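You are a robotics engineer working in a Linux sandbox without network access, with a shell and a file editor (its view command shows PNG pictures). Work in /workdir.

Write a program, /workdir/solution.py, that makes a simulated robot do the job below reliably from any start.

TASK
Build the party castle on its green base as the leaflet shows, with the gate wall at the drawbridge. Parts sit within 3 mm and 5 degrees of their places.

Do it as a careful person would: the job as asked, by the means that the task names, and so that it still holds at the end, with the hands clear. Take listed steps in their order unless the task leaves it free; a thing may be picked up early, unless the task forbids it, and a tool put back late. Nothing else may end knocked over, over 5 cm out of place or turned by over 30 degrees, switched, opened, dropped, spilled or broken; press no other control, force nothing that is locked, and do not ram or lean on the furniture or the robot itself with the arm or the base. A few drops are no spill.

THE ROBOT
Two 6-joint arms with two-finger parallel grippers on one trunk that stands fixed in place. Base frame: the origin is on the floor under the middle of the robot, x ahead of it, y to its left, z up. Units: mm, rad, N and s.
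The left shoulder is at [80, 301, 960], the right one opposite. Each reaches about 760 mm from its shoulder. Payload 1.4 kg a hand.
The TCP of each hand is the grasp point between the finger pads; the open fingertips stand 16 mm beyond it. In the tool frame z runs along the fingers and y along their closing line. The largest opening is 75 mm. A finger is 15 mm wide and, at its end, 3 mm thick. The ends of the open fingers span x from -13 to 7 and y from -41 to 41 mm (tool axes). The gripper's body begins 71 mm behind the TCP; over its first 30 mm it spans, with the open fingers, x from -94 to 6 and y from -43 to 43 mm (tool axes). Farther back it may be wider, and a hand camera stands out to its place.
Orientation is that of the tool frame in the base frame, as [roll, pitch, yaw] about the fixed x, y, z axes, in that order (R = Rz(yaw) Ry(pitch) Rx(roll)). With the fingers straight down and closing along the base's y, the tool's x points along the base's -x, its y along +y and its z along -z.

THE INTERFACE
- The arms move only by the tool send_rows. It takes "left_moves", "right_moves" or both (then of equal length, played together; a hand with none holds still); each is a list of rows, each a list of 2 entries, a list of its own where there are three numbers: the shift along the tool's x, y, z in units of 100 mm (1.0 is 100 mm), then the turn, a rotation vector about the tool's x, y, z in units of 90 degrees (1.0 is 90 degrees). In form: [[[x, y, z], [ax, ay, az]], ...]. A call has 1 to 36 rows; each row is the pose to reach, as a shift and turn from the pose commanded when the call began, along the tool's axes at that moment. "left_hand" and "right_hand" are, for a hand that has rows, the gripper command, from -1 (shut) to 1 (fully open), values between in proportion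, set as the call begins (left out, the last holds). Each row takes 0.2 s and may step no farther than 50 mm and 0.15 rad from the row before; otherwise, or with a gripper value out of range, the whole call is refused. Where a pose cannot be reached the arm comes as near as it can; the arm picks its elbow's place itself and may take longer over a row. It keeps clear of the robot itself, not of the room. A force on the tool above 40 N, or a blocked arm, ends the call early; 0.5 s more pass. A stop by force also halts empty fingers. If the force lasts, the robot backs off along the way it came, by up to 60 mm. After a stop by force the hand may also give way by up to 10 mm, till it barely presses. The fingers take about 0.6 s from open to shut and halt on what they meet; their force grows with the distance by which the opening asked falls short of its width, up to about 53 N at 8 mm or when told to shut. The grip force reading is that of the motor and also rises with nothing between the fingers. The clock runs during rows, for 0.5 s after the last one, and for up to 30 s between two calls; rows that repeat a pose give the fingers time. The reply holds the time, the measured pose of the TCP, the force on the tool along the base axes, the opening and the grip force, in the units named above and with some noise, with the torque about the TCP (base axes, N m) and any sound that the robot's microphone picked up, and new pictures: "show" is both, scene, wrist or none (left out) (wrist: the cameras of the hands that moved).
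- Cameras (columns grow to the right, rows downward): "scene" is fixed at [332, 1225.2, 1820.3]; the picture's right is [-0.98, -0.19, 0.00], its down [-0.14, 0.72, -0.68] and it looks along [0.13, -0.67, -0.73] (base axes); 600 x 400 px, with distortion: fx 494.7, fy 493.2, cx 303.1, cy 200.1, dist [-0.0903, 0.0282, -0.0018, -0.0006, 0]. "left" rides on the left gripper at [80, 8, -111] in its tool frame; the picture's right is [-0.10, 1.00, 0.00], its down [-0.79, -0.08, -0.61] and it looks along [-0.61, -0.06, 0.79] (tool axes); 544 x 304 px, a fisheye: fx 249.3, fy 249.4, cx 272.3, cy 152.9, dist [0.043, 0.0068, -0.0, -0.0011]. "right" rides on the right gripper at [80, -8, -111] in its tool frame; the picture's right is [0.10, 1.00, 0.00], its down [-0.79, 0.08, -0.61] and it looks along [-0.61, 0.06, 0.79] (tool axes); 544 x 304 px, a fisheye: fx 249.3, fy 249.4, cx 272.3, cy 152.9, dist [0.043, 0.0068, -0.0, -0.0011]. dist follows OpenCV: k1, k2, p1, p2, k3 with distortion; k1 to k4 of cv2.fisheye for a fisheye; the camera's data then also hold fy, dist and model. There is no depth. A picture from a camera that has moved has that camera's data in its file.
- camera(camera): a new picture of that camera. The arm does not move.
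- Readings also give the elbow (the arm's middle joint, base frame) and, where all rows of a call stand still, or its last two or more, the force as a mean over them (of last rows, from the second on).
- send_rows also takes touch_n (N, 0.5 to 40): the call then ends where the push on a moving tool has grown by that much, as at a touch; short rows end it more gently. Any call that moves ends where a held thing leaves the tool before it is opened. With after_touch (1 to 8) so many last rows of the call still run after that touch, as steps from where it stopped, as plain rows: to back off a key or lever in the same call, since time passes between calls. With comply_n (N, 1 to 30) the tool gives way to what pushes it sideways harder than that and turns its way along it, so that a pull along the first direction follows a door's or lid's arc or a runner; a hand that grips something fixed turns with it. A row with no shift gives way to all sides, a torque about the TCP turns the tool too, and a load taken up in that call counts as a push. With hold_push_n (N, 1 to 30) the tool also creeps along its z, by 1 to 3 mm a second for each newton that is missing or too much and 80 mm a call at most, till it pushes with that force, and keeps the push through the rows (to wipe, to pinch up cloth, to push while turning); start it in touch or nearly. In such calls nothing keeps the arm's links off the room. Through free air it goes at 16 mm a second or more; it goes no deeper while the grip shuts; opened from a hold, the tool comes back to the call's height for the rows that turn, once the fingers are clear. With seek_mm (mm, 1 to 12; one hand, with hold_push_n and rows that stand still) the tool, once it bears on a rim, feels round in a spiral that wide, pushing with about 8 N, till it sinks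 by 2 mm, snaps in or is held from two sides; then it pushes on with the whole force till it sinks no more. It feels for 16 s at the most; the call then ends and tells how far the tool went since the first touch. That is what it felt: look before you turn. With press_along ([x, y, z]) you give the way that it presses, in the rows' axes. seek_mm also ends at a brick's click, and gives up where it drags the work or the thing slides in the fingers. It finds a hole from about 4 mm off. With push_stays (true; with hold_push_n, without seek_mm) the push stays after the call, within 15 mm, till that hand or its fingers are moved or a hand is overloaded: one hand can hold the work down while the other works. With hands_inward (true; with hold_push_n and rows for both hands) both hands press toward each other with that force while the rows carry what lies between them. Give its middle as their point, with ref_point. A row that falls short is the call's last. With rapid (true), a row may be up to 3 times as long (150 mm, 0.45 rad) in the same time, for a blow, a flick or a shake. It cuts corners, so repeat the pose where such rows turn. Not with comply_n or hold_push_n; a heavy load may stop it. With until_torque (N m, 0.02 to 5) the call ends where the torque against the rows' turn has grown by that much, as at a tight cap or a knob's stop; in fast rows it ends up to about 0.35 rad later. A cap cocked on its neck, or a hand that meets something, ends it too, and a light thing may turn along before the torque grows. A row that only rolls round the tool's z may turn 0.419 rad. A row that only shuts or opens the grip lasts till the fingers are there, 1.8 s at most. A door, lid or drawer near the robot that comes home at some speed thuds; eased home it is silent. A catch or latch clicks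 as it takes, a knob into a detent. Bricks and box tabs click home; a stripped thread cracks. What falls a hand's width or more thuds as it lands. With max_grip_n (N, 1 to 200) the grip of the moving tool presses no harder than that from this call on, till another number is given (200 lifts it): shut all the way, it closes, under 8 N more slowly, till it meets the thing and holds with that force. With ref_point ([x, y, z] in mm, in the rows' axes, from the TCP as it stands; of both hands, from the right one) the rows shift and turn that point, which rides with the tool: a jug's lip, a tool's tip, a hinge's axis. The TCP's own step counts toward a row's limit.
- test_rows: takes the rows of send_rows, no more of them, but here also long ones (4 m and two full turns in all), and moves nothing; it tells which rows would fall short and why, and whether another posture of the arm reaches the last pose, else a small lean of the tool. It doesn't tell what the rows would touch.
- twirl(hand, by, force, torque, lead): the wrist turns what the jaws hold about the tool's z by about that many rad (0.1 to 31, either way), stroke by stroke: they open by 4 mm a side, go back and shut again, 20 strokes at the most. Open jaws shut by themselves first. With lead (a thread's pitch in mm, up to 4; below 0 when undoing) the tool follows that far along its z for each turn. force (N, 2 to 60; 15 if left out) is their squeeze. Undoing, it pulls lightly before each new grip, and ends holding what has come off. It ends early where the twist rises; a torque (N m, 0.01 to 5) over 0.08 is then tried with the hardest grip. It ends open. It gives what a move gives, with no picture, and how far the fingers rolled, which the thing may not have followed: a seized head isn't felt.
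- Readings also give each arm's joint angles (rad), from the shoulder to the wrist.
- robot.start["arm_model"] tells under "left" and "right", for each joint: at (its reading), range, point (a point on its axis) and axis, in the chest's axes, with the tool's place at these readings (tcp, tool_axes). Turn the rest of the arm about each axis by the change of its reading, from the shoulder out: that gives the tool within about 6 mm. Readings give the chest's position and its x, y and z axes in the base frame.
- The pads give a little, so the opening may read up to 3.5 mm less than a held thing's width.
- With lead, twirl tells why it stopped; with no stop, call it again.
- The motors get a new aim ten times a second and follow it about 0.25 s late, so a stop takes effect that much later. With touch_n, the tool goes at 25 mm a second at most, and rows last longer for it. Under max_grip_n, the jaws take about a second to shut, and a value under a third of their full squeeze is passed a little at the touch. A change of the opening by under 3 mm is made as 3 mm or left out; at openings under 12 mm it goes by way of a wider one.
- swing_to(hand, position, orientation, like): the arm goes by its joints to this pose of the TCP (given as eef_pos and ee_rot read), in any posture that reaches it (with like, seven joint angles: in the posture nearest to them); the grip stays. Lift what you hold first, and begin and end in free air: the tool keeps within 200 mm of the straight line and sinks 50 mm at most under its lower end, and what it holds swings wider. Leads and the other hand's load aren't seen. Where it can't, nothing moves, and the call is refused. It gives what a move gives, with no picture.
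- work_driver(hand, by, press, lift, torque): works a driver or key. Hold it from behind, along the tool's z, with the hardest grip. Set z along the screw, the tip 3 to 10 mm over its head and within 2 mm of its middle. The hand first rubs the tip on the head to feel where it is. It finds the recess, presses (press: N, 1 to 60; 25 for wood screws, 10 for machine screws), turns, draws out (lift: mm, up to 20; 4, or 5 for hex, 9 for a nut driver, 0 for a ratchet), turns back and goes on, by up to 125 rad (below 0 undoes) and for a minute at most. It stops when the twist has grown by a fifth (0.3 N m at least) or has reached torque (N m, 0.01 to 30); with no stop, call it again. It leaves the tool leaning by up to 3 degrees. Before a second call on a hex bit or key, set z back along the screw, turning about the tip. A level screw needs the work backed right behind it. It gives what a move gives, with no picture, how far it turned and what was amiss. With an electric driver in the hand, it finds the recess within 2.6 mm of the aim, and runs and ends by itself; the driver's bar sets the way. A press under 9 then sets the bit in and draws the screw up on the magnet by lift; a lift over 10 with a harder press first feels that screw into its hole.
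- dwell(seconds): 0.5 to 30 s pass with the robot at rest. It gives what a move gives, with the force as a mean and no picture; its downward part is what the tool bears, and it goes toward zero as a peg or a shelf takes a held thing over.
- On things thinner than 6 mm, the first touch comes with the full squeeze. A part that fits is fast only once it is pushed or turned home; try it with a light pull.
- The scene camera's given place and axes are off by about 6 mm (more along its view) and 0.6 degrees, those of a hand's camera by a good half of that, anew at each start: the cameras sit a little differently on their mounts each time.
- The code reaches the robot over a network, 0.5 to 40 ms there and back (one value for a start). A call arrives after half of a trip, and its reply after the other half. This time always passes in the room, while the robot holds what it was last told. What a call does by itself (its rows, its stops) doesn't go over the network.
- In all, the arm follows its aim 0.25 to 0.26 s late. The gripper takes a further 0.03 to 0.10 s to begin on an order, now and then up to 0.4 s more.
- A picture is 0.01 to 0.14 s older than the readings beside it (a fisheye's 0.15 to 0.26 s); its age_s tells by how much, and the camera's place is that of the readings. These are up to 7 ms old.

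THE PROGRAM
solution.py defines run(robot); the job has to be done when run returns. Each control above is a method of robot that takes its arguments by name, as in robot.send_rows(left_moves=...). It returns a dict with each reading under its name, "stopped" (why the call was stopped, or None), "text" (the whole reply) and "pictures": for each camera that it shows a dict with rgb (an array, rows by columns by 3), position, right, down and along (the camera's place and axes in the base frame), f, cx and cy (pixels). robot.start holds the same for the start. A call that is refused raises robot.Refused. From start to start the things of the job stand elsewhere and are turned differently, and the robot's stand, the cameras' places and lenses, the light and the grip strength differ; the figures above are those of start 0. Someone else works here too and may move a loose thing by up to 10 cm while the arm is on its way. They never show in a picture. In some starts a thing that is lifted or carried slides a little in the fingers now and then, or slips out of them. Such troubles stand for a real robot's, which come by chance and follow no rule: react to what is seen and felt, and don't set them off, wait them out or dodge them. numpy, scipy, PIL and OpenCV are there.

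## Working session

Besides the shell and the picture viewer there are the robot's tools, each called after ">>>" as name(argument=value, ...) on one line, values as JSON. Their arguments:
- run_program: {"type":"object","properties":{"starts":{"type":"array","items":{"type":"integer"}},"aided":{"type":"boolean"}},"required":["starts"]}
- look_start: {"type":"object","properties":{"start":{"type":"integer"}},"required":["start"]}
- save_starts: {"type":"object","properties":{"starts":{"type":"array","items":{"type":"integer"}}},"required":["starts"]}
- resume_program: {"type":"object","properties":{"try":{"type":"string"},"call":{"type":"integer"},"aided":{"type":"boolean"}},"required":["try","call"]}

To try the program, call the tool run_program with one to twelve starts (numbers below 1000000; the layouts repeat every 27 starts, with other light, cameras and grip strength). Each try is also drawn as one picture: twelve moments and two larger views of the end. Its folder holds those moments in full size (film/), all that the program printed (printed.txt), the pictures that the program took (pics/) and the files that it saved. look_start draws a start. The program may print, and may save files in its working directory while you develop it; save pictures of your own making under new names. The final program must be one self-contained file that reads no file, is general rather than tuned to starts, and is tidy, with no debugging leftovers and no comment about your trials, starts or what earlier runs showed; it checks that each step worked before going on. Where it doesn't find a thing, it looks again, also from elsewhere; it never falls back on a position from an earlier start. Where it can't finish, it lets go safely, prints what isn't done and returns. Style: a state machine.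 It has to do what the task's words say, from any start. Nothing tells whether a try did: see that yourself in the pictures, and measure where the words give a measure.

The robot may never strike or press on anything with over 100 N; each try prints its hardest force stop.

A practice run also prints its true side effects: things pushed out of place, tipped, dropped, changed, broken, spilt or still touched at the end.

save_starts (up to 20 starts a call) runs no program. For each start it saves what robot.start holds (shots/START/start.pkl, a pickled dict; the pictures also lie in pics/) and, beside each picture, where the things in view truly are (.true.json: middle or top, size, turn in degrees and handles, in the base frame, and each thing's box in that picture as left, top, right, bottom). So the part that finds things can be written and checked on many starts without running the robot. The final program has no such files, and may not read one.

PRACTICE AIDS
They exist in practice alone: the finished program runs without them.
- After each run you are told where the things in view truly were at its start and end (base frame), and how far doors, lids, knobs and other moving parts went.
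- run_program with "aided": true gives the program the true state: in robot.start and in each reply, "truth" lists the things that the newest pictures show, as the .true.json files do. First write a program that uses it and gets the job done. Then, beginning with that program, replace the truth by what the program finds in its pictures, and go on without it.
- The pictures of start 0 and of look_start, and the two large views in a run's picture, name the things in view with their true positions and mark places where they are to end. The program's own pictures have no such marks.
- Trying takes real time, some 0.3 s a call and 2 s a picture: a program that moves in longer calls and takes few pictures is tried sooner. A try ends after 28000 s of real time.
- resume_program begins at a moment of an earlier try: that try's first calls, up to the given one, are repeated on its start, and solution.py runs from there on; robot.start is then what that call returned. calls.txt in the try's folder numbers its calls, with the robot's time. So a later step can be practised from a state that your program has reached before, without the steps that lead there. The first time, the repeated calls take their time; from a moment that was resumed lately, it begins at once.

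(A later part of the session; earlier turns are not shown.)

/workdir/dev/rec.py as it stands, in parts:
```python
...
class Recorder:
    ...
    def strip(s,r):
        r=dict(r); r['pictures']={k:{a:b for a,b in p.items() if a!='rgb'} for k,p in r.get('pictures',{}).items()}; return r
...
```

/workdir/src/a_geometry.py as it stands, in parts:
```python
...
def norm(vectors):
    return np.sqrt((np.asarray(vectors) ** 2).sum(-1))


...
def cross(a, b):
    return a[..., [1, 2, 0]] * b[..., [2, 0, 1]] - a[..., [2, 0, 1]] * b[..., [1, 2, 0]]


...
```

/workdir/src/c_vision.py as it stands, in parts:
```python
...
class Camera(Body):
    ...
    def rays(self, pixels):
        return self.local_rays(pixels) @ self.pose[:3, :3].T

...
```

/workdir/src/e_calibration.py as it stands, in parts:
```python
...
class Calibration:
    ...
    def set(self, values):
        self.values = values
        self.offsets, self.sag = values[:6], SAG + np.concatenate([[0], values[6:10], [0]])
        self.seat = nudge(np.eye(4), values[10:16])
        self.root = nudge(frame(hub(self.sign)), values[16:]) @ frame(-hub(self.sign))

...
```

>>> run_program(starts=[1000,1001,1002,1003,1004,1005,1006,1007,1008,1009,1010,1011])

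```text
start 1000: the program ran to its end; ended at 1625 s after 1021 calls; force stops 1, the hardest at 40 N; side effects: none; picture: runs/067_start1000/film.png
truly, at the start (base frame, mm): castle base middle [514.0, 89.0, 739.0], turned -110.0 degrees; castle tower middle [444.0, 639.0, 785.0], turned 105.0 degrees; castle wall middle [567.0, -152.0, 770.0], turned -89.0 degrees; tower roof middle [460.0, 527.0, 766.0], turned 61.0 degrees; castle flag middle [437.0, 313.0, 769.0], turned -90.0 degrees; castle tower middle [535.0, 415.0, 794.0], turned -94.0 degrees; castle wall middle [443.0, -155.0, 770.0], turned -89.0 degrees; tower roof middle [400.0, -289.0, 766.0], turned -7.0 degrees; castle flag middle [499.0, 313.0, 769.0], turned -90.0 degrees; castle tower middle [608.0, 603.0, 785.0], turned 53.0 degrees; castle wall middle [629.0, -151.0, 770.0], turned -89.0 degrees; tower roof middle [369.0, -176.0, 757.0], turned -2.0 degrees; castle flag middle [561.0, 313.0, 769.0], turned -90.0 degrees; castle tower middle [707.0, 479.0, 785.0], turned 78.0 degrees; gate wall middle [505.0, -154.0, 778.0], turned -89.0 degrees; tower roof middle [370.0, 339.0, 762.0], turned 121.0 degrees
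truly, at the end (base frame, mm): castle base middle [514.0, 89.0, 739.0], turned -110.0 degrees; castle tower middle [477.0, 177.0, 795.0], turned -20.0 degrees; castle wall middle [584.0, 62.0, 779.0], turned -111.0 degrees; tower roof middle [609.0, 129.0, 867.0], turned -9.0 degrees; castle flag middle [553.0, -19.0, 904.0], turned -110.0 degrees; castle tower middle [608.0, 128.0, 795.0], turned -110.0 degrees; castle wall middle [542.0, 153.0, 779.0], turned -20.0 degrees; tower roof middle [559.0, -3.0, 867.0], turned 19.0 degrees; castle flag middle [422.0, 31.0, 904.0], turned -110.0 degrees; castle tower middle [560.0, -2.0, 795.0], turned -20.0 degrees; castle wall middle [494.0, 22.0, 779.0], turned 160.0 degrees; tower roof middle [476.0, 176.0, 867.0], turned -15.0 degrees; castle flag middle [470.0, 161.0, 904.0], turned -111.0 degrees; castle tower middle [429.0, 46.0, 795.0], turned 70.0 degrees; gate wall middle [453.0, 111.0, 787.0], turned -110.0 degrees; tower roof middle [428.0, 47.0, 867.0], turned 11.0 degrees
grasp: stopped in row 4 (left hand): the force on the tool passed its limit at 40 N (the readings are from after the stop); the commanded pose is now the measured one
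The castle is built.

start 1001: the program ran to its end; ended at 1289 s after 808 calls; force stops 0; side effects: none; picture: runs/067_start1001/film.png
truly, at the start (base frame, mm): castle base middle [379.0, 66.0, 739.0], turned -167.0 degrees; castle tower middle [398.0, 470.0, 794.0], turned 98.0 degrees; castle wall middle [412.0, -201.0, 770.0], turned -87.0 degrees; tower roof middle [260.0, 456.0, 766.0], turned 92.0 degrees; castle flag middle [287.0, 263.0, 769.0], turned -90.0 degrees; castle tower middle [447.0, 370.0, 794.0], turned -128.0 degrees; castle wall middle [288.0, -208.0, 770.0], turned -87.0 degrees; tower roof middle [224.0, -200.0, 763.0], turned 97.0 degrees; castle flag middle [349.0, 263.0, 769.0], turned -90.0 degrees; castle tower middle [568.0, 514.0, 785.0], turned 75.0 degrees; castle wall middle [474.0, -198.0, 770.0], turned -87.0 degrees; tower roof middle [329.0, -354.0, 766.0], turned 102.0 degrees; castle flag middle [411.0, 263.0, 769.0], turned -90.0 degrees; castle tower middle [326.0, 553.0, 785.0], turned -63.0 degrees; gate wall middle [350.0, -205.0, 778.0], turned -87.0 degrees; tower roof middle [226.0, 262.0, 763.0], turned -55.0 degrees
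truly, at the end (base frame, mm): castle base middle [379.0, 66.0, 739.0], turned -167.0 degrees; castle tower middle [432.0, 145.0, 795.0], turned 13.0 degrees; castle wall middle [395.0, -7.0, 779.0], turned -167.0 degrees; tower roof middle [463.0, 9.0, 867.0], turned -104.0 degrees; castle flag middle [447.0, 5.0, 904.0], turned -166.0 degrees; castle tower middle [327.0, -23.0, 795.0], turned 103.0 degrees; castle wall middle [448.0, 77.0, 779.0], turned -77.0 degrees; tower roof middle [327.0, -22.0, 867.0], turned 7.0 degrees; castle flag middle [415.0, 141.0, 904.0], turned -167.0 degrees; castle tower middle [296.0, 113.0, 795.0], turned -77.0 degrees; castle wall middle [311.0, 46.0, 779.0], turned -77.0 degrees; tower roof middle [432.0, 145.0, 867.0], turned 55.0 degrees; castle flag middle [310.0, -26.0, 904.0], turned -167.0 degrees; castle tower middle [464.0, 9.0, 795.0], turned -167.0 degrees; gate wall middle [363.0, 129.0, 787.0], turned -167.0 degrees; tower roof middle [295.0, 114.0, 867.0], turned 33.0 degrees
The castle is built.

start 1002: the program ran to its end; ended at 1376 s after 843 calls; force stops 0; side effects: none; picture: runs/067_start1002/film.png
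truly, at the start (base frame, mm): castle base middle [426.0, 105.0, 739.0], turned -8.0 degrees; castle tower middle [458.0, 508.0, 794.0], turned 86.0 degrees; castle wall middle [459.0, -173.0, 770.0], turned -93.0 degrees; tower roof middle [335.0, 500.0, 766.0], turned -90.0 degrees; castle flag middle [337.0, 313.0, 769.0], turned -90.0 degrees; castle tower middle [483.0, 413.0, 794.0], turned -44.0 degrees; castle wall middle [336.0, -168.0, 770.0], turned -93.0 degrees; tower roof middle [337.0, -278.0, 766.0], turned 167.0 degrees; castle flag middle [399.0, 313.0, 769.0], turned -90.0 degrees; castle tower middle [569.0, 500.0, 794.0], turned -76.0 degrees; castle wall middle [521.0, -176.0, 770.0], turned -93.0 degrees; tower roof middle [434.0, -336.0, 766.0], turned -11.0 degrees; castle flag middle [461.0, 313.0, 769.0], turned -90.0 degrees; castle tower middle [369.0, 650.0, 785.0], turned 77.0 degrees; gate wall middle [398.0, -171.0, 778.0], turned -93.0 degrees; tower roof middle [274.0, 338.0, 763.0], turned 165.0 degrees
truly, at the end (base frame, mm): castle base middle [426.0, 105.0, 739.0], turned -8.0 degrees; castle tower middle [505.0, 170.0, 795.0], turned 82.0 degrees; castle wall middle [495.0, 100.0, 779.0], turned -98.0 degrees; tower roof middle [486.0, 31.0, 867.0], turned -142.0 degrees; castle flag middle [383.0, 186.0, 904.0], turned -8.0 degrees; castle tower middle [487.0, 31.0, 795.0], turned -97.0 degrees; castle wall middle [435.0, 179.0, 779.0], turned -7.0 degrees; tower roof middle [504.0, 170.0, 867.0], turned 164.0 degrees; castle flag middle [503.0, 28.0, 904.0], turned -8.0 degrees; castle tower middle [366.0, 188.0, 795.0], turned -98.0 degrees; castle wall middle [357.0, 118.0, 779.0], turned -97.0 degrees; tower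 roof middle [347.0, 49.0, 867.0], turned -53.0 degrees; castle flag middle [364.0, 47.0, 904.0], turned -7.0 degrees; castle tower middle [348.0, 49.0, 795.0], turned 83.0 degrees; gate wall middle [417.0, 40.0, 787.0], turned 172.0 degrees; tower roof middle [366.0, 188.0, 867.0], turned -82.0 degrees
grasp: stopped in row 6 (left hand): the held thing left the tool; the commanded pose is now the measured one
The castle is built.

start 1003: the program ran to its end; ended at 1422 s after 892 calls; force stops 0; side effects: none; picture: runs/067_start1003/film.png
truly, at the start (base frame, mm): castle base middle [500.0, 50.0, 739.0], turned -90.0 degrees; castle tower middle [575.0, 619.0, 785.0], turned -45.0 degrees; castle wall middle [503.0, -216.0, 770.0], turned -93.0 degrees; tower roof middle [406.0, 455.0, 766.0], turned 14.0 degrees; castle flag middle [387.0, 263.0, 769.0], turned -90.0 degrees; castle tower middle [485.0, 365.0, 794.0], turned -94.0 degrees; castle wall middle [379.0, -208.0, 770.0], turned -93.0 degrees; tower roof middle [371.0, -309.0, 766.0], turned -118.0 degrees; castle flag middle [449.0, 263.0, 769.0], turned -90.0 degrees; castle tower middle [547.0, 536.0, 785.0], turned 173.0 degrees; castle wall middle [565.0, -219.0, 770.0], turned -93.0 degrees; tower roof middle [667.0, -401.0, 757.0], turned 125.0 degrees; castle flag middle [511.0, 263.0, 769.0], turned -90.0 degrees; castle tower middle [584.0, 356.0, 794.0], turned 78.0 degrees; gate wall middle [441.0, -212.0, 778.0], turned -93.0 degrees; tower roof middle [329.0, 357.0, 764.0], turned 171.0 degrees
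truly, at the end (base frame, mm): castle base middle [500.0, 50.0, 739.0], turned -90.0 degrees; castle tower middle [575.0, -20.0, 795.0], turned -90.0 degrees; castle wall middle [575.0, 49.0, 779.0], turned -90.0 degrees; tower roof middle [576.0, 120.0, 867.0], turned -64.0 degrees; castle flag middle [575.0, -36.0, 904.0], turned -90.0 degrees; castle tower middle [575.0, 120.0, 795.0], turned -180.0 degrees; castle wall middle [505.0, 120.0, 779.0], turned 0.0 degrees; tower roof middle [434.0, 120.0, 867.0], turned -151.0 degrees; castle flag middle [435.0, -36.0, 904.0], turned -90.0 degrees; castle tower middle [435.0, -20.0, 795.0], turned 180.0 degrees; castle wall middle [504.0, -20.0, 779.0], turned -180.0 degrees; tower roof middle [574.0, -20.0, 867.0], turned 123.0 degrees; castle flag middle [435.0, 103.0, 904.0], turned -90.0 degrees; castle tower middle [435.0, 120.0, 795.0], turned 0.0 degrees; gate wall middle [435.0, 50.0, 787.0], turned -90.0 degrees; tower roof middle [435.0, -19.0, 867.0], turned -139.0 degrees
The castle is built.

start 1004: the program ran to its end; ended at 1409 s after 889 calls; force stops 0; side effects: none; picture: runs/067_start1004/film.png
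truly, at the start (base frame, mm): castle base middle [500.0, 50.0, 739.0], turned -90.0 degrees; castle tower middle [597.0, 359.0, 794.0], turned 127.0 degrees; castle wall middle [501.0, -186.0, 770.0], turned -78.0 degrees; tower roof middle [377.0, 525.0, 761.0], turned -91.0 degrees; castle flag middle [387.0, 263.0, 769.0], turned -90.0 degrees; castle tower middle [443.0, 357.0, 794.0], turned 7.0 degrees; castle wall middle [380.0, -212.0, 770.0], turned -78.0 degrees; tower roof middle [336.0, -333.0, 762.0], turned -35.0 degrees; castle flag middle [449.0, 263.0, 769.0], turned -90.0 degrees; castle tower middle [662.0, 504.0, 785.0], turned -7.0 degrees; castle wall middle [562.0, -172.0, 770.0], turned -78.0 degrees; tower roof middle [486.0, -365.0, 766.0], turned -103.0 degrees; castle flag middle [511.0, 263.0, 769.0], turned -90.0 degrees; castle tower middle [533.0, 598.0, 785.0], turned 107.0 degrees; gate wall middle [441.0, -199.0, 778.0], turned -78.0 degrees; tower roof middle [343.0, 198.0, 757.0], turned -172.0 degrees
truly, at the end (base frame, mm): castle base middle [500.0, 50.0, 739.0], turned -90.0 degrees; castle tower middle [575.0, 120.0, 795.0], turned 90.0 degrees; castle wall middle [504.0, 121.0, 779.0], turned -180.0 degrees; tower roof middle [434.0, -20.0, 867.0], turned 95.0 degrees; castle flag middle [576.0, -36.0, 904.0], turned -88.0 degrees; castle tower middle [435.0, 120.0, 795.0], turned -90.0 degrees; castle wall middle [575.0, 50.0, 779.0], turned -90.0 degrees; tower roof middle [575.0, -19.0, 867.0], turned -81.0 degrees; castle flag middle [435.0, 103.0, 904.0], turned -88.0 degrees; castle tower middle [575.0, -20.0, 795.0], turned 0.0 degrees; castle wall middle [505.0, -20.0, 779.0], turned -180.0 degrees; tower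 roof middle [434.0, 120.0, 867.0], turned -145.0 degrees; castle flag middle [434.0, -37.0, 904.0], turned -91.0 degrees; castle tower middle [435.0, -20.0, 795.0], turned 90.0 degrees; gate wall middle [435.0, 50.0, 787.0], turned -90.0 degrees; tower roof middle [574.0, 120.0, 867.0], turned 128.0 degrees
The castle is built.

start 1005: the program ran to its end; ended at 1398 s after 898 calls; force stops 0; side effects: none; picture: runs/067_start1005/film.png
truly, at the start (base frame, mm): castle base middle [475.0, 27.0, 739.0], turned -166.0 degrees; castle tower middle [383.0, 535.0, 752.0], turned 32.0 degrees; castle wall middle [517.0, -204.0, 770.0], turned -90.0 degrees; tower roof middle [572.0, 582.0, 757.0], turned -58.0 degrees; castle flag middle [397.0, 233.0, 769.0], turned -85.0 degrees; castle tower middle [461.0, 315.0, 794.0], turned 139.0 degrees; castle wall middle [393.0, -205.0, 770.0], turned -90.0 degrees; tower roof middle [528.0, -342.0, 766.0], turned -129.0 degrees; castle flag middle [459.0, 239.0, 769.0], turned -85.0 degrees; castle tower middle [320.0, 586.0, 785.0], turned 143.0 degrees; castle wall middle [579.0, -204.0, 770.0], turned -90.0 degrees; tower roof middle [701.0, -340.0, 757.0], turned 7.0 degrees; castle flag middle [520.0, 245.0, 769.0], turned -85.0 degrees; castle tower middle [680.0, 438.0, 752.0], turned -52.0 degrees; gate wall middle [455.0, -205.0, 778.0], turned -90.0 degrees; tower roof middle [326.0, 326.0, 763.0], turned 30.0 degrees
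truly, at the end (base frame, mm): castle base middle [475.0, 27.0, 739.0], turned -166.0 degrees; castle tower middle [391.0, 73.0, 795.0], turned -77.0 degrees; castle wall middle [492.0, -46.0, 779.0], turned -166.0 degrees; tower roof middle [561.0, -28.0, 867.0], turned -80.0 degrees; castle flag middle [544.0, -33.0, 904.0], turned -165.0 degrees; castle tower middle [561.0, -28.0, 795.0], turned 14.0 degrees; castle wall middle [544.0, 40.0, 779.0], turned -76.0 degrees; tower roof middle [425.0, -62.0, 867.0], turned -53.0 degrees; castle flag middle [374.0, 69.0, 904.0], turned -166.0 degrees; castle tower middle [527.0, 108.0, 795.0], turned 15.0 degrees; castle wall middle [408.0, 6.0, 779.0], turned -75.0 degrees; tower roof middle [526.0, 108.0, 867.0], turned 55.0 degrees; castle flag middle [510.0, 104.0, 904.0], turned -166.0 degrees; castle tower middle [425.0, -63.0, 795.0], turned -77.0 degrees; gate wall middle [458.0, 90.0, 787.0], turned -165.0 degrees; tower roof middle [390.0, 74.0, 867.0], turned -79.0 degrees
The castle is built.

start 1006: the program ran to its end; ended at 1428 s after 894 calls; force stops 0; side effects: none; picture: runs/067_start1006/film.png
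truly, at the start (base frame, mm): castle base middle [489.0, 43.0, 739.0], turned -130.0 degrees; castle tower middle [569.0, 388.0, 794.0], turned -88.0 degrees; castle wall middle [522.0, -220.0, 770.0], turned -95.0 degrees; tower roof middle [590.0, 589.0, 757.0], turned -94.0 degrees; castle flag middle [387.0, 263.0, 769.0], turned -90.0 degrees; castle tower middle [485.0, 365.0, 794.0], turned -94.0 degrees; castle wall middle [399.0, -209.0, 770.0], turned -95.0 degrees; tower roof middle [420.0, -346.0, 766.0], turned -95.0 degrees; castle flag middle [449.0, 263.0, 769.0], turned -90.0 degrees; castle tower middle [456.0, 602.0, 785.0], turned 8.0 degrees; castle wall middle [584.0, -225.0, 770.0], turned -95.0 degrees; tower roof middle [530.0, -389.0, 766.0], turned -68.0 degrees; castle flag middle [511.0, 263.0, 769.0], turned -90.0 degrees; castle tower middle [678.0, 523.0, 785.0], turned -163.0 degrees; gate wall middle [461.0, -214.0, 778.0], turned -95.0 degrees; tower roof middle [325.0, 339.0, 763.0], turned -145.0 degrees
truly, at the end (base frame, mm): castle base middle [489.0, 43.0, 739.0], turned -130.0 degrees; castle tower middle [502.0, -59.0, 795.0], turned -130.0 degrees; castle wall middle [448.0, -14.0, 779.0], turned 140.0 degrees; tower roof middle [591.0, 49.0, 867.0], turned -138.0 degrees; castle flag middle [491.0, -73.0, 904.0], turned -129.0 degrees; castle tower middle [484.0, 139.0, 795.0], turned 140.0 degrees; castle wall middle [538.0, 94.0, 779.0], turned -40.0 degrees; tower roof middle [502.0, -60.0, 867.0], turned -76.0 degrees; castle flag middle [580.0, 37.0, 904.0], turned -131.0 degrees; castle tower middle [394.0, 31.0, 795.0], turned 140.0 degrees; castle wall middle [547.0, -5.0, 779.0], turned -129.0 degrees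; tower roof middle [484.0, 139.0, 867.0], turned -51.0 degrees; castle flag middle [473.0, 126.0, 904.0], turned -131.0 degrees; castle tower middle [592.0, 49.0, 795.0], turned 140.0 degrees; gate wall middle [440.0, 86.0, 787.0], turned -130.0 degrees; tower roof middle [394.0, 32.0, 867.0], turned 55.0 degrees
The castle is built.

start 1007: the program ran to its end; ended at 1547 s after 949 calls; force stops 0; side effects: none; picture: runs/067_start1007/film.png
truly, at the start (base frame, mm): castle base middle [394.0, 15.0, 739.0], turned -82.0 degrees; castle tower middle [577.0, 301.0, 752.0], turned 53.0 degrees; castle wall middle [410.0, -242.0, 770.0], turned -96.0 degrees; tower roof middle [429.0, 404.0, 766.0], turned 95.0 degrees; castle flag middle [287.0, 213.0, 769.0], turned -90.0 degrees; castle tower middle [360.0, 302.0, 794.0], turned -99.0 degrees; castle wall middle [287.0, -229.0, 770.0], turned -96.0 degrees; tower roof middle [219.0, -251.0, 762.0], turned -89.0 degrees; castle flag middle [349.0, 213.0, 769.0], turned -90.0 degrees; castle tower middle [310.0, 495.0, 785.0], turned 56.0 degrees; castle wall middle [472.0, -248.0, 770.0], turned -96.0 degrees; tower roof middle [456.0, -435.0, 766.0], turned 120.0 degrees; castle flag middle [411.0, 213.0, 769.0], turned -90.0 degrees; castle tower middle [544.0, 483.0, 785.0], turned 94.0 degrees; gate wall middle [348.0, -236.0, 778.0], turned -96.0 degrees; tower roof middle [285.0, 315.0, 766.0], turned -90.0 degrees
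truly, at the end (base frame, mm): castle base middle [394.0, 15.0, 739.0], turned -82.0 degrees; castle tower middle [458.0, 95.0, 795.0], turned 8.0 degrees; castle wall middle [468.0, 26.0, 779.0], turned -82.0 degrees; tower roof middle [339.0, -63.0, 867.0], turned 16.0 degrees; castle flag middle [321.0, 59.0, 904.0], turned -83.0 degrees; castle tower middle [320.0, 75.0, 795.0], turned 98.0 degrees; castle wall middle [408.0, -53.0, 779.0], turned -172.0 degrees; tower roof middle [478.0, -43.0, 867.0], turned 162.0 degrees; castle flag middle [461.0, 79.0, 904.0], turned -80.0 degrees; castle tower middle [339.0, -64.0, 795.0], turned -82.0 degrees; castle wall middle [388.0, 85.0, 779.0], turned -172.0 degrees; tower roof middle [319.0, 75.0, 867.0], turned -158.0 degrees; castle flag middle [341.0, -80.0, 904.0], turned -81.0 degrees; castle tower middle [478.0, -43.0, 795.0], turned -82.0 degrees; gate wall middle [329.0, 6.0, 787.0], turned -82.0 degrees; tower roof middle [459.0, 95.0, 867.0], turned 84.0 degrees
The castle is built.

start 1008: the program ran to its end; ended at 1932 s after 1160 calls; force stops 0; side effects: none; picture: runs/067_start1008/film.png
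truly, at the start (base frame, mm): castle base middle [501.0, 48.0, 739.0], turned 71.0 degrees; castle tower middle [448.0, 581.0, 785.0], turned -156.0 degrees; castle wall middle [501.0, -193.0, 770.0], turned -89.0 degrees; tower roof middle [664.0, 397.0, 757.0], turned -89.0 degrees; castle flag middle [387.0, 263.0, 769.0], turned -90.0 degrees; castle tower middle [541.0, 358.0, 794.0], turned -14.0 degrees; castle wall middle [377.0, -195.0, 770.0], turned -89.0 degrees; tower roof middle [381.0, -319.0, 766.0], turned 29.0 degrees; castle flag middle [449.0, 263.0, 769.0], turned -90.0 degrees; castle tower middle [655.0, 601.0, 785.0], turned 37.0 degrees; castle wall middle [563.0, -193.0, 770.0], turned -89.0 degrees; tower roof middle [691.0, -371.0, 757.0], turned 15.0 degrees; castle flag middle [511.0, 263.0, 769.0], turned -90.0 degrees; castle tower middle [488.0, 463.0, 794.0], turned -90.0 degrees; gate wall middle [439.0, -194.0, 778.0], turned -89.0 degrees; tower roof middle [387.0, 429.0, 766.0], turned -164.0 degrees
truly, at the end (base frame, mm): castle base middle [501.0, 48.0, 739.0], turned 71.0 degrees; castle tower middle [407.0, 6.0, 795.0], turned 71.0 degrees; castle wall middle [474.0, -16.0, 779.0], turned 161.0 degrees; tower roof middle [584.0, 94.0, 867.0], turned -112.0 degrees; castle flag middle [546.0, -23.0, 904.0], turned 70.0 degrees; castle tower middle [452.0, 139.0, 795.0], turned -109.0 degrees; castle wall middle [517.0, 116.0, 779.0], turned -18.0 degrees; tower roof middle [540.0, -38.0, 867.0], turned 40.0 degrees; castle flag middle [412.0, 23.0, 904.0], turned 72.0 degrees; castle tower middle [540.0, -39.0, 795.0], turned -19.0 degrees; castle wall middle [430.0, 72.0, 779.0], turned -109.0 degrees; tower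 roof middle [451.0, 139.0, 867.0], turned 109.0 degrees; castle flag middle [457.0, 155.0, 904.0], turned 72.0 degrees; castle tower middle [585.0, 94.0, 795.0], turned -109.0 degrees; gate wall middle [563.0, 29.0, 787.0], turned -108.0 degrees; tower roof middle [407.0, 7.0, 867.0], turned 99.0 degrees
grasp: no free way for the left arm
The castle is built.

start 1009: the program ran to its end; ended at 1636 s after 1006 calls; force stops 0; side effects: none; picture: runs/067_start1009/film.png
truly, at the start (base frame, mm): castle base middle [490.0, 54.0, 739.0], turned 38.0 degrees; castle tower middle [626.0, 622.0, 785.0], turned 129.0 degrees; castle wall middle [511.0, -205.0, 770.0], turned -90.0 degrees; tower roof middle [374.0, 578.0, 757.0], turned -11.0 degrees; castle flag middle [387.0, 263.0, 769.0], turned -90.0 degrees; castle tower middle [530.0, 369.0, 794.0], turned -17.0 degrees; castle wall middle [387.0, -205.0, 770.0], turned -90.0 degrees; tower roof middle [323.0, -262.0, 763.0], turned -11.0 degrees; castle flag middle [449.0, 263.0, 769.0], turned -90.0 degrees; castle tower middle [575.0, 450.0, 794.0], turned -92.0 degrees; castle wall middle [573.0, -205.0, 770.0], turned -90.0 degrees; tower roof middle [485.0, -439.0, 757.0], turned 103.0 degrees; castle flag middle [511.0, 263.0, 769.0], turned -90.0 degrees; castle tower middle [683.0, 343.0, 785.0], turned -125.0 degrees; gate wall middle [449.0, -205.0, 778.0], turned -90.0 degrees; tower roof middle [385.0, 424.0, 766.0], turned 104.0 degrees
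truly, at the end (base frame, mm): castle base middle [490.0, 54.0, 739.0], turned 38.0 degrees; castle tower middle [585.0, 45.0, 795.0], turned 38.0 degrees; castle wall middle [431.0, 15.0, 779.0], turned -53.0 degrees; tower roof middle [585.0, 46.0, 867.0], turned -70.0 degrees; castle flag middle [512.0, 166.0, 904.0], turned 37.0 degrees; castle tower middle [474.0, -40.0, 795.0], turned -142.0 degrees; castle wall middle [542.0, 101.0, 779.0], turned -52.0 degrees; tower roof middle [474.0, -40.0, 867.0], turned -83.0 degrees; castle flag middle [401.0, 82.0, 904.0], turned 38.0 degrees; castle tower middle [499.0, 156.0, 795.0], turned -53.0 degrees; castle wall middle [444.0, 113.0, 779.0], turned -142.0 degrees; tower roof middle [498.0, 156.0, 867.0], turned 105.0 degrees; castle flag middle [598.0, 57.0, 904.0], turned 39.0 degrees; castle tower middle [388.0, 71.0, 795.0], turned -53.0 degrees; gate wall middle [529.0, 2.0, 787.0], turned -142.0 degrees; tower roof middle [388.0, 71.0, 867.0], turned 66.0 degrees
line_up: the back wall doesn't go in
line_up: the back wall doesn't go in
line_up: the back wall doesn't go in
line_up: the back wall doesn't go in
line_up: the front left roof doesn't go in
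The castle is built.

start 1010: the program ran to its end; ended at 1613 s after 964 calls; force stops 0; side effects: none; picture: runs/067_start1010/film.png
truly, at the start (base frame, mm): castle base middle [451.0, 47.0, 739.0], turned 78.0 degrees; castle tower middle [378.0, 547.0, 785.0], turned -123.0 degrees; castle wall middle [502.0, -186.0, 770.0], turned -85.0 degrees; tower roof middle [679.0, 384.0, 757.0], turned 59.0 degrees; castle flag middle [387.0, 263.0, 769.0], turned -90.0 degrees; castle tower middle [481.0, 400.0, 794.0], turned 89.0 degrees; castle wall middle [378.0, -197.0, 770.0], turned -85.0 degrees; tower roof middle [342.0, -303.0, 766.0], turned -172.0 degrees; castle flag middle [449.0, 263.0, 769.0], turned -90.0 degrees; castle tower middle [527.0, 569.0, 785.0], turned -13.0 degrees; castle wall middle [564.0, -180.0, 770.0], turned -85.0 degrees; tower roof middle [346.0, -421.0, 757.0], turned -168.0 degrees; castle flag middle [511.0, 263.0, 769.0], turned -90.0 degrees; castle tower middle [678.0, 501.0, 785.0], turned -35.0 degrees; gate wall middle [440.0, -191.0, 778.0], turned -85.0 degrees; tower roof middle [323.0, 387.0, 763.0], turned -131.0 degrees
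truly, at the end (base frame, mm): castle base middle [451.0, 47.0, 739.0], turned 78.0 degrees; castle tower middle [529.0, 101.0, 795.0], turned 168.0 degrees; castle wall middle [378.0, 64.0, 779.0], turned -103.0 degrees; tower roof middle [529.0, 101.0, 867.0], turned -29.0 degrees; castle flag middle [533.0, 117.0, 904.0], turned 78.0 degrees; castle tower middle [393.0, 131.0, 795.0], turned -13.0 degrees; castle wall middle [460.0, 116.0, 779.0], turned -13.0 degrees; tower roof middle [500.0, -36.0, 867.0], turned -141.0 degrees; castle flag middle [396.0, 148.0, 904.0], turned 78.0 degrees; castle tower middle [363.0, -6.0, 795.0], turned 168.0 degrees; castle wall middle [430.0, -20.0, 779.0], turned 168.0 degrees; tower roof middle [392.0, 132.0, 867.0], turned 12.0 degrees; castle flag middle [367.0, 12.0, 904.0], turned 78.0 degrees; castle tower middle [500.0, -36.0, 795.0], turned 167.0 degrees; gate wall middle [514.0, 33.0, 787.0], turned -102.0 degrees; tower roof middle [363.0, -5.0, 867.0], turned -67.0 degrees
The castle is built.

start 1011: the program ran to its end; ended at 1439 s after 874 calls; force stops 0; side effects: none; picture: runs/067_start1011/film.png
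truly, at the start (base frame, mm): castle base middle [365.0, 21.0, 739.0], turned 73.0 degrees; castle tower middle [401.0, 442.0, 794.0], turned -77.0 degrees; castle wall middle [403.0, -243.0, 770.0], turned -90.0 degrees; tower roof middle [398.0, 589.0, 757.0], turned 30.0 degrees; castle flag middle [287.0, 213.0, 769.0], turned -90.0 degrees; castle tower middle [422.0, 315.0, 794.0], turned -15.0 degrees; castle wall middle [279.0, -242.0, 770.0], turned -90.0 degrees; tower roof middle [245.0, -346.0, 766.0], turned -111.0 degrees; castle flag middle [349.0, 213.0, 769.0], turned -90.0 degrees; castle tower middle [518.0, 520.0, 752.0], turned 155.0 degrees; castle wall middle [465.0, -243.0, 770.0], turned -90.0 degrees; tower roof middle [448.0, -481.0, 757.0], turned 36.0 degrees; castle flag middle [411.0, 213.0, 769.0], turned -90.0 degrees; castle tower middle [578.0, 388.0, 785.0], turned 113.0 degrees; gate wall middle [341.0, -243.0, 778.0], turned -90.0 degrees; tower roof middle [217.0, 366.0, 762.0], turned -107.0 degrees
truly, at the end (base frame, mm): castle base middle [365.0, 21.0, 739.0], turned 73.0 degrees; castle tower middle [447.0, 70.0, 795.0], turned 163.0 degrees; castle wall middle [339.0, -44.0, 779.0], turned 164.0 degrees; tower roof middle [272.0, -24.0, 867.0], turned -175.0 degrees; castle flag middle [451.0, 86.0, 904.0], turned 75.0 degrees; castle tower middle [407.0, -64.0, 795.0], turned -107.0 degrees; castle wall middle [379.0, 90.0, 779.0], turned 164.0 degrees; tower roof middle [312.0, 110.0, 867.0], turned 5.0 degrees; castle flag middle [317.0, 126.0, 904.0], turned 73.0 degrees; castle tower middle [273.0, -24.0, 795.0], turned -17.0 degrees; castle wall middle [293.0, 43.0, 779.0], turned -106.0 degrees; tower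 roof middle [407.0, -65.0, 867.0], turned 110.0 degrees; castle flag middle [412.0, -48.0, 904.0], turned 74.0 degrees; castle tower middle [313.0, 110.0, 795.0], turned -17.0 degrees; gate wall middle [427.0, 2.0, 787.0], turned -106.0 degrees; tower roof middle [447.0, 70.0, 867.0], turned -32.0 degrees
The castle is built.
```

```bash
cd /workdir && cp solution.py old/solution_067.py && cmp solution.py runs/067_start1000/solution.py && echo same; ls runs/067_start1000 runs/067_start1000/film; for d in runs/067_*; do echo "$d: $(cat $d/printed.txt | tr '\n' '|' | cut -c1-200)"; done
```

```text
same
runs/067_start1000:
calls.txt
film
film.png
pics
printed.txt
solution.py

runs/067_start1000/film:
00_0s.png
01_55s.png
02_92s.png
03_163s.png
04_249s.png
05_397s.png
06_549s.png
07_801s.png
08_935s.png
09_1151s.png
10_1351s.png
11_1625s.png
runs/067_start1000: grasp: stopped in row 4 (left hand): the force on the tool passed its limit at 40 N (the readings are from after the stop); the commanded pose is now the measured one|The castle is built.|
runs/067_start1001: The castle is built.|
runs/067_start1002: grasp: stopped in row 6 (left hand): the held thing left the tool; the commanded pose is now the measured one|The castle is built.|
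runs/067_start1003: The castle is built.|
runs/067_start1004: The castle is built.|
runs/067_start1005: The castle is built.|
runs/067_start1006: The castle is built.|
runs/067_start1007: The castle is built.|
runs/067_start1008: grasp: no free way for the left arm|The castle is built.|
runs/067_start1009: line_up: the back wall doesn't go in|line_up: the back wall doesn't go in|line_up: the back wall doesn't go in|line_up: the back wall doesn't go in|line_up: the front left roof doesn't go in|The castl
runs/067_start1010: The castle is built.|
runs/067_start1011: The castle is built.|
```

View /workdir/runs/067_start1009/film.png

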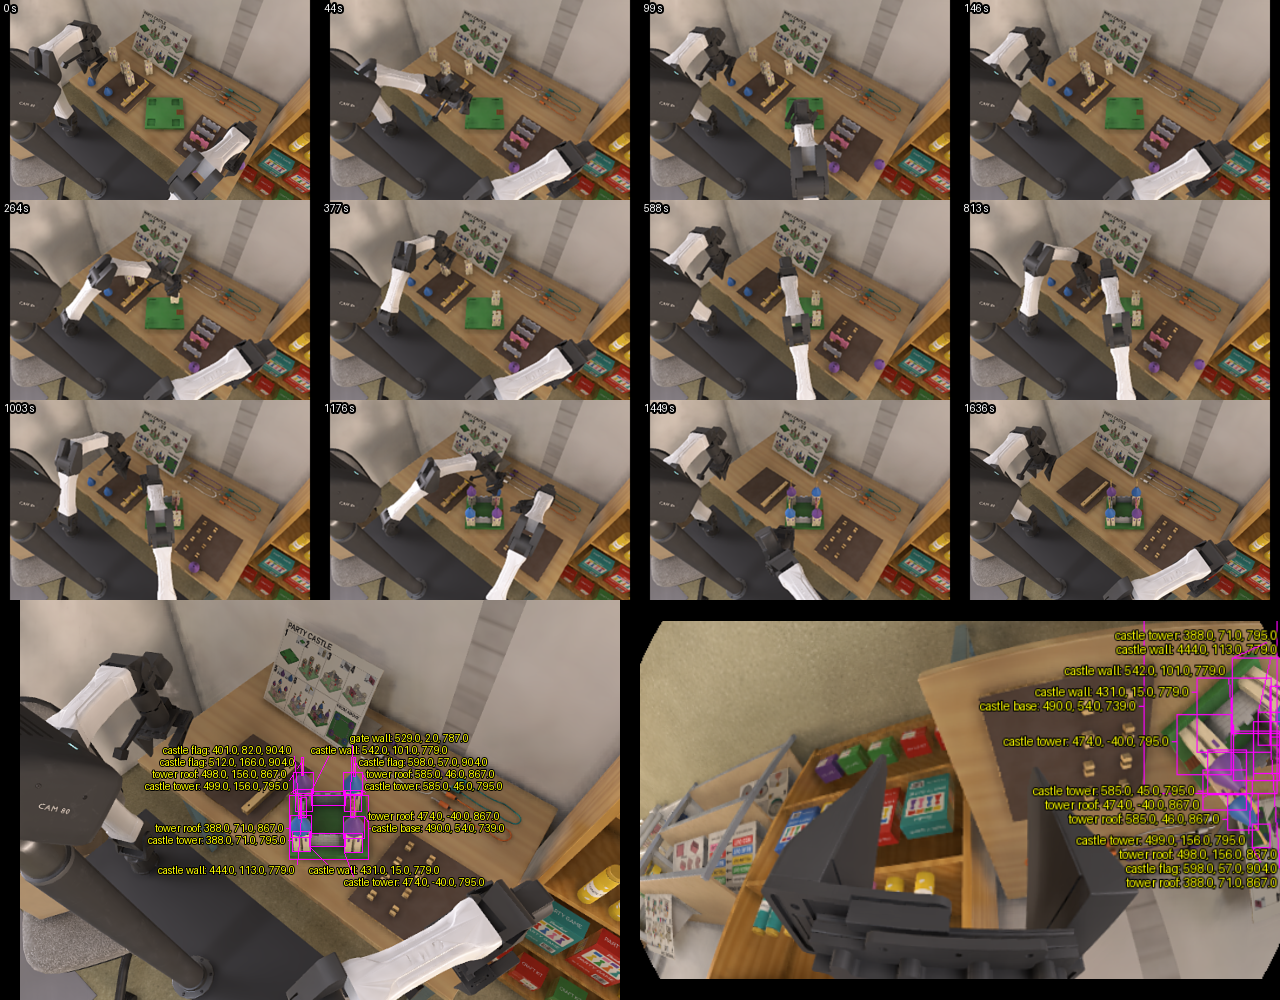

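```bash
cd /workdir && cat > dev/check_end.py <<'EOF'
import numpy as np, sys
# each line: start | base x y yaw | then, in the order that the truth lists them: x y z yaw of T W R F T W R F T W R F T G R
ORDER='TWRFTWRFTWRFTGR'
S=[(-70,-65),(70,-65),(70,75),(-70,75)]
GOALS={'T':[(x,y,795,0,90) for x,y in S],'R':[(x,y,867,0,0) for x,y in S],'F':[(x+16.5,y,904,0,360) for x,y in S],
       'W':[(-70,5,779,90,180),(70,5,779,90,180),(0,75,779,0,180)],'G':[(0,-65,787,0,180)]}
for line in open(sys.argv[1]):
    if not line.strip(): continue
    n,b,rest=line.split('|'); bx,by,ba=map(float,b.split()); a=np.radians(ba); c,s=np.cos(a),np.sin(a)
    worst={}; used=set()
    for k,e in zip(ORDER,rest.split(',')):
        x,y,z,yaw=map(float,e.split()); p=np.array([c*(x-bx)+s*(y-by),-s*(x-bx)+c*(y-by),z])
        i,g=min(enumerate(GOALS[k]),key=lambda g:np.linalg.norm(p-g[1][:3])); used.add((k,i))
        d=np.linalg.norm(p-g[:3]); t=abs((yaw-ba-g[3]+g[4]/2)%g[4]-g[4]/2) if g[4] else 0
        w=worst.get(k,(0,0)); worst[k]=(max(w[0],d),max(w[1],t))
    ok=len(used)==15 and all(d<3 and t<5 for d,t in worst.values())
    print(n,'OK ' if ok else 'BAD',' '.join(f'{k} {d:.1f}mm/{t:.0f}deg' for k,(d,t) in worst.items()))
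EOF
cat > dev/end_067.txt <<'EOF'
1000|514 89 -110|477 177 795 -20,584 62 779 -111,609 129 867 -9,553 -19 904 -110,608 128 795 -110,542 153 779 -20,559 -3 867 19,422 31 904 -110,560 -2 795 -20,494 22 779 160,476 176 867 -15,470 161 904 -111,429 46 795 70,453 111 787 -110,428 47 867 11
1001|379 66 -167|432 145 795 13,395 -7 779 -167,463 9 867 -104,447 5 904 -166,327 -23 795 103,448 77 779 -77,327 -22 867 7,415 141 904 -167,296 113 795 -77,311 46 779 -77,432 145 867 55,310 -26 904 -167,464 9 795 -167,363 129 787 -167,295 114 867 33
1002|426 105 -8|505 170 795 82,495 100 779 -98,486 31 867 -142,383 186 904 -8,487 31 795 -97,435 179 779 -7,504 170 867 164,503 28 904 -8,366 188 795 -98,357 118 779 -97,347 49 867 -53,364 47 904 -7,348 49 795 83,417 40 787 172,366 188 867 -82
1003|500 50 -90|575 -20 795 -90,575 49 779 -90,576 120 867 -64,575 -36 904 -90,575 120 795 -180,505 120 779 0,434 120 867 -151,435 -36 904 -90,435 -20 795 180,504 -20 779 -180,574 -20 867 123,435 103 904 -90,435 120 795 0,435 50 787 -90,435 -19 867 -139
1004|500 50 -90|575 120 795 90,504 121 779 -180,434 -20 867 95,576 -36 904 -88,435 120 795 -90,575 50 779 -90,575 -19 867 -81,435 103 904 -88,575 -20 795 0,505 -20 779 -180,434 120 867 -145,434 -37 904 -91,435 -20 795 90,435 50 787 -90,574 120 867 128
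1005|475 27 -166|391 73 795 -77,492 -46 779 -166,561 -28 867 -80,544 -33 904 -165,561 -28 795 14,544 40 779 -76,425 -62 867 -53,374 69 904 -166,527 108 795 15,408 6 779 -75,526 108 867 55,510 104 904 -166,425 -63 795 -77,458 90 787 -165,390 74 867 -79
1006|489 43 -130|502 -59 795 -130,448 -14 779 140,591 49 867 -138,491 -73 904 -129,484 139 795 140,538 94 779 -40,502 -60 867 -76,580 37 904 -131,394 31 795 140,547 -5 779 -129,484 139 867 -51,473 126 904 -131,592 49 795 140,440 86 787 -130,394 32 867 55
1007|394 15 -82|458 95 795 8,468 26 779 -82,339 -63 867 16,321 59 904 -83,320 75 795 98,408 -53 779 -172,478 -43 867 162,461 79 904 -80,339 -64 795 -82,388 85 779 -172,319 75 867 -158,341 -80 904 -81,478 -43 795 -82,329 6 787 -82,459 95 867 84
1008|501 48 71|407 6 795 71,474 -16 779 161,584 94 867 -112,546 -23 904 70,452 139 795 -109,517 116 779 -18,540 -38 867 40,412 23 904 72,540 -39 795 -19,430 72 779 -109,451 139 867 109,457 155 904 72,585 94 795 -109,563 29 787 -108,407 7 867 99
1009|490 54 38|585 45 795 38,431 15 779 -53,585 46 867 -70,512 166 904 37,474 -40 795 -142,542 101 779 -52,474 -40 867 -83,401 82 904 38,499 156 795 -53,444 113 779 -142,498 156 867 105,598 57 904 39,388 71 795 -53,529 2 787 -142,388 71 867 66
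1010|451 47 78|529 101 795 168,378 64 779 -103,529 101 867 -29,533 117 904 78,393 131 795 -13,460 116 779 -13,500 -36 867 -141,396 148 904 78,363 -6 795 168,430 -20 779 168,392 132 867 12,367 12 904 78,500 -36 795 167,514 33 787 -102,363 -5 867 -67
1011|365 21 73|447 70 795 163,339 -44 779 164,272 -24 867 -175,451 86 904 75,407 -64 795 -107,379 90 779 164,312 110 867 5,317 126 904 73,273 -24 795 -17,293 43 779 -106,407 -65 867 110,412 -48 904 74,313 110 795 -17,427 2 787 -106,447 70 867 -32
EOF
python3 dev/check_end.py dev/end_067.txt
python3 - <<'EOF'
import cv2,glob,numpy as np,os
for d in sorted(glob.glob('/workdir/runs/067_*'))[:1]:
    f=sorted(glob.glob(d+'/film/*.png'))[-1]; print(f,cv2.imread(f).shape)
    p=sorted(glob.glob(d+'/pics/*.png'),key=lambda p:int(os.path.basename(p).split('_')[0])); print(len(p),p[-3:])
EOF
```

```text
1000 OK  T 1.2mm/0deg W 1.4mm/1deg R 1.8mm/0deg F 2.2mm/1deg G 0.2mm/0deg
1001 OK  T 0.7mm/0deg W 1.1mm/0deg R 1.2mm/0deg F 1.7mm/1deg G 1.4mm/0deg
1002 OK  T 1.5mm/1deg W 1.7mm/1deg R 1.8mm/0deg F 1.1mm/1deg G 0.6mm/0deg
1003 OK  T 0.0mm/0deg W 1.0mm/0deg R 1.0mm/0deg F 0.5mm/0deg G 0.0mm/0deg
1004 OK  T 0.0mm/0deg W 1.4mm/0deg R 1.0mm/0deg F 1.1mm/2deg G 0.0mm/0deg
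1005 OK  T 1.0mm/1deg W 1.2mm/1deg R 1.6mm/0deg F 1.5mm/1deg G 1.3mm/1deg
1006 OK  T 0.8mm/0deg W 0.6mm/1deg R 1.3mm/0deg F 1.5mm/1deg G 1.5mm/0deg
1007 OK  T 0.9mm/0deg W 1.2mm/0deg R 0.9mm/0deg F 1.2mm/2deg G 0.6mm/0deg
1008 OK  T 1.0mm/0deg W 2.1mm/1deg R 1.9mm/0deg F 1.5mm/1deg G 2.2mm/1deg
1009 OK  T 1.2mm/1deg W 0.8mm/1deg R 1.2mm/0deg F 2.0mm/1deg G 1.3mm/0deg
1010 OK  T 1.0mm/1deg W 1.6mm/1deg R 1.0mm/0deg F 1.8mm/0deg G 0.8mm/0deg
1011 OK  T 1.2mm/0deg W 1.8mm/1deg R 1.7mm/0deg F 1.9mm/2deg G 0.2mm/1deg
/workdir/runs/067_start1000/film/11_1625s.png (400, 640, 3)
431 ['/workdir/runs/067_start1000/pics/1073_right.png', '/workdir/runs/067_start1000/pics/1079_left.png', '/workdir/runs/067_start1000/pics/1081_left.png']
```

```bash
cd /workdir && cat > dev/t105.py <<'EOF'
import cv2,glob,numpy as np,os,json,sys
# for each try, the steepest late hand picture of the castle, turned so that the base's +x points right and the drawbridge is at the bottom
B={l.split('|')[0]:list(map(float,l.split('|')[1].split())) for l in open(sys.argv[2]) if l.strip()}
tiles=[]
for d in sorted(glob.glob(f'/workdir/runs/{sys.argv[1]}_*')):
    n=d.split('start')[1]; bx,by,ba=B[n]; c=np.array([bx,by,860.])
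    P=sorted((p for p in glob.glob(d+'/pics/*.png') if 'scene' not in p),key=lambda p:int(os.path.basename(p).split('_')[0]))[-12:]
    def score(p):
        j=json.load(open(p[:-3]+'json')); v=c-j['position']; r=np.linalg.norm(v); v/=r
        return -v[2]*0.6+v@j['along']+min(r,300)/600
    p=max(P,key=score); im=cv2.imread(p); j=json.load(open(p[:-3]+'json'))
    R=np.array([j['right'],j['down'],j['along']]); z=(c-j['position']); r=np.linalg.norm(z); z/=r
    x=np.array([np.cos(np.radians(ba)),np.sin(np.radians(ba)),0]); x-=z*(x@z); x/=np.linalg.norm(x); y=np.cross(z,x)
    u,v=np.meshgrid(*[np.linspace(-165,165,380)/r]*2); rays=(u[...,None]*x+v[...,None]*y+z)@R.T
    th=np.arctan2(np.hypot(rays[...,0],rays[...,1]),rays[...,2]); k=j['dist']; td=th*(1+k[0]*th**2+k[1]*th**4+k[2]*th**6+k[3]*th**8); h=np.hypot(rays[...,0],rays[...,1])+1e-9
    t=cv2.remap(im,(j['cx']+j['f']*td*rays[...,0]/h).astype('f4'),(j['cy']+j['f']*td*rays[...,1]/h).astype('f4'),cv2.INTER_CUBIC)
    cv2.putText(t,n,(5,20),0,.7,(0,255,255),2); tiles.append(t)
while len(tiles)%4: tiles.append(0*tiles[0])
cv2.imwrite('/workdir/viz/end.png',np.vstack([np.hstack(tiles[i:i+4]) for i in range(0,len(tiles),4)]))
EOF
python3 dev/t105.py 067 dev/end_067.txt
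```

```text
(no output)
```

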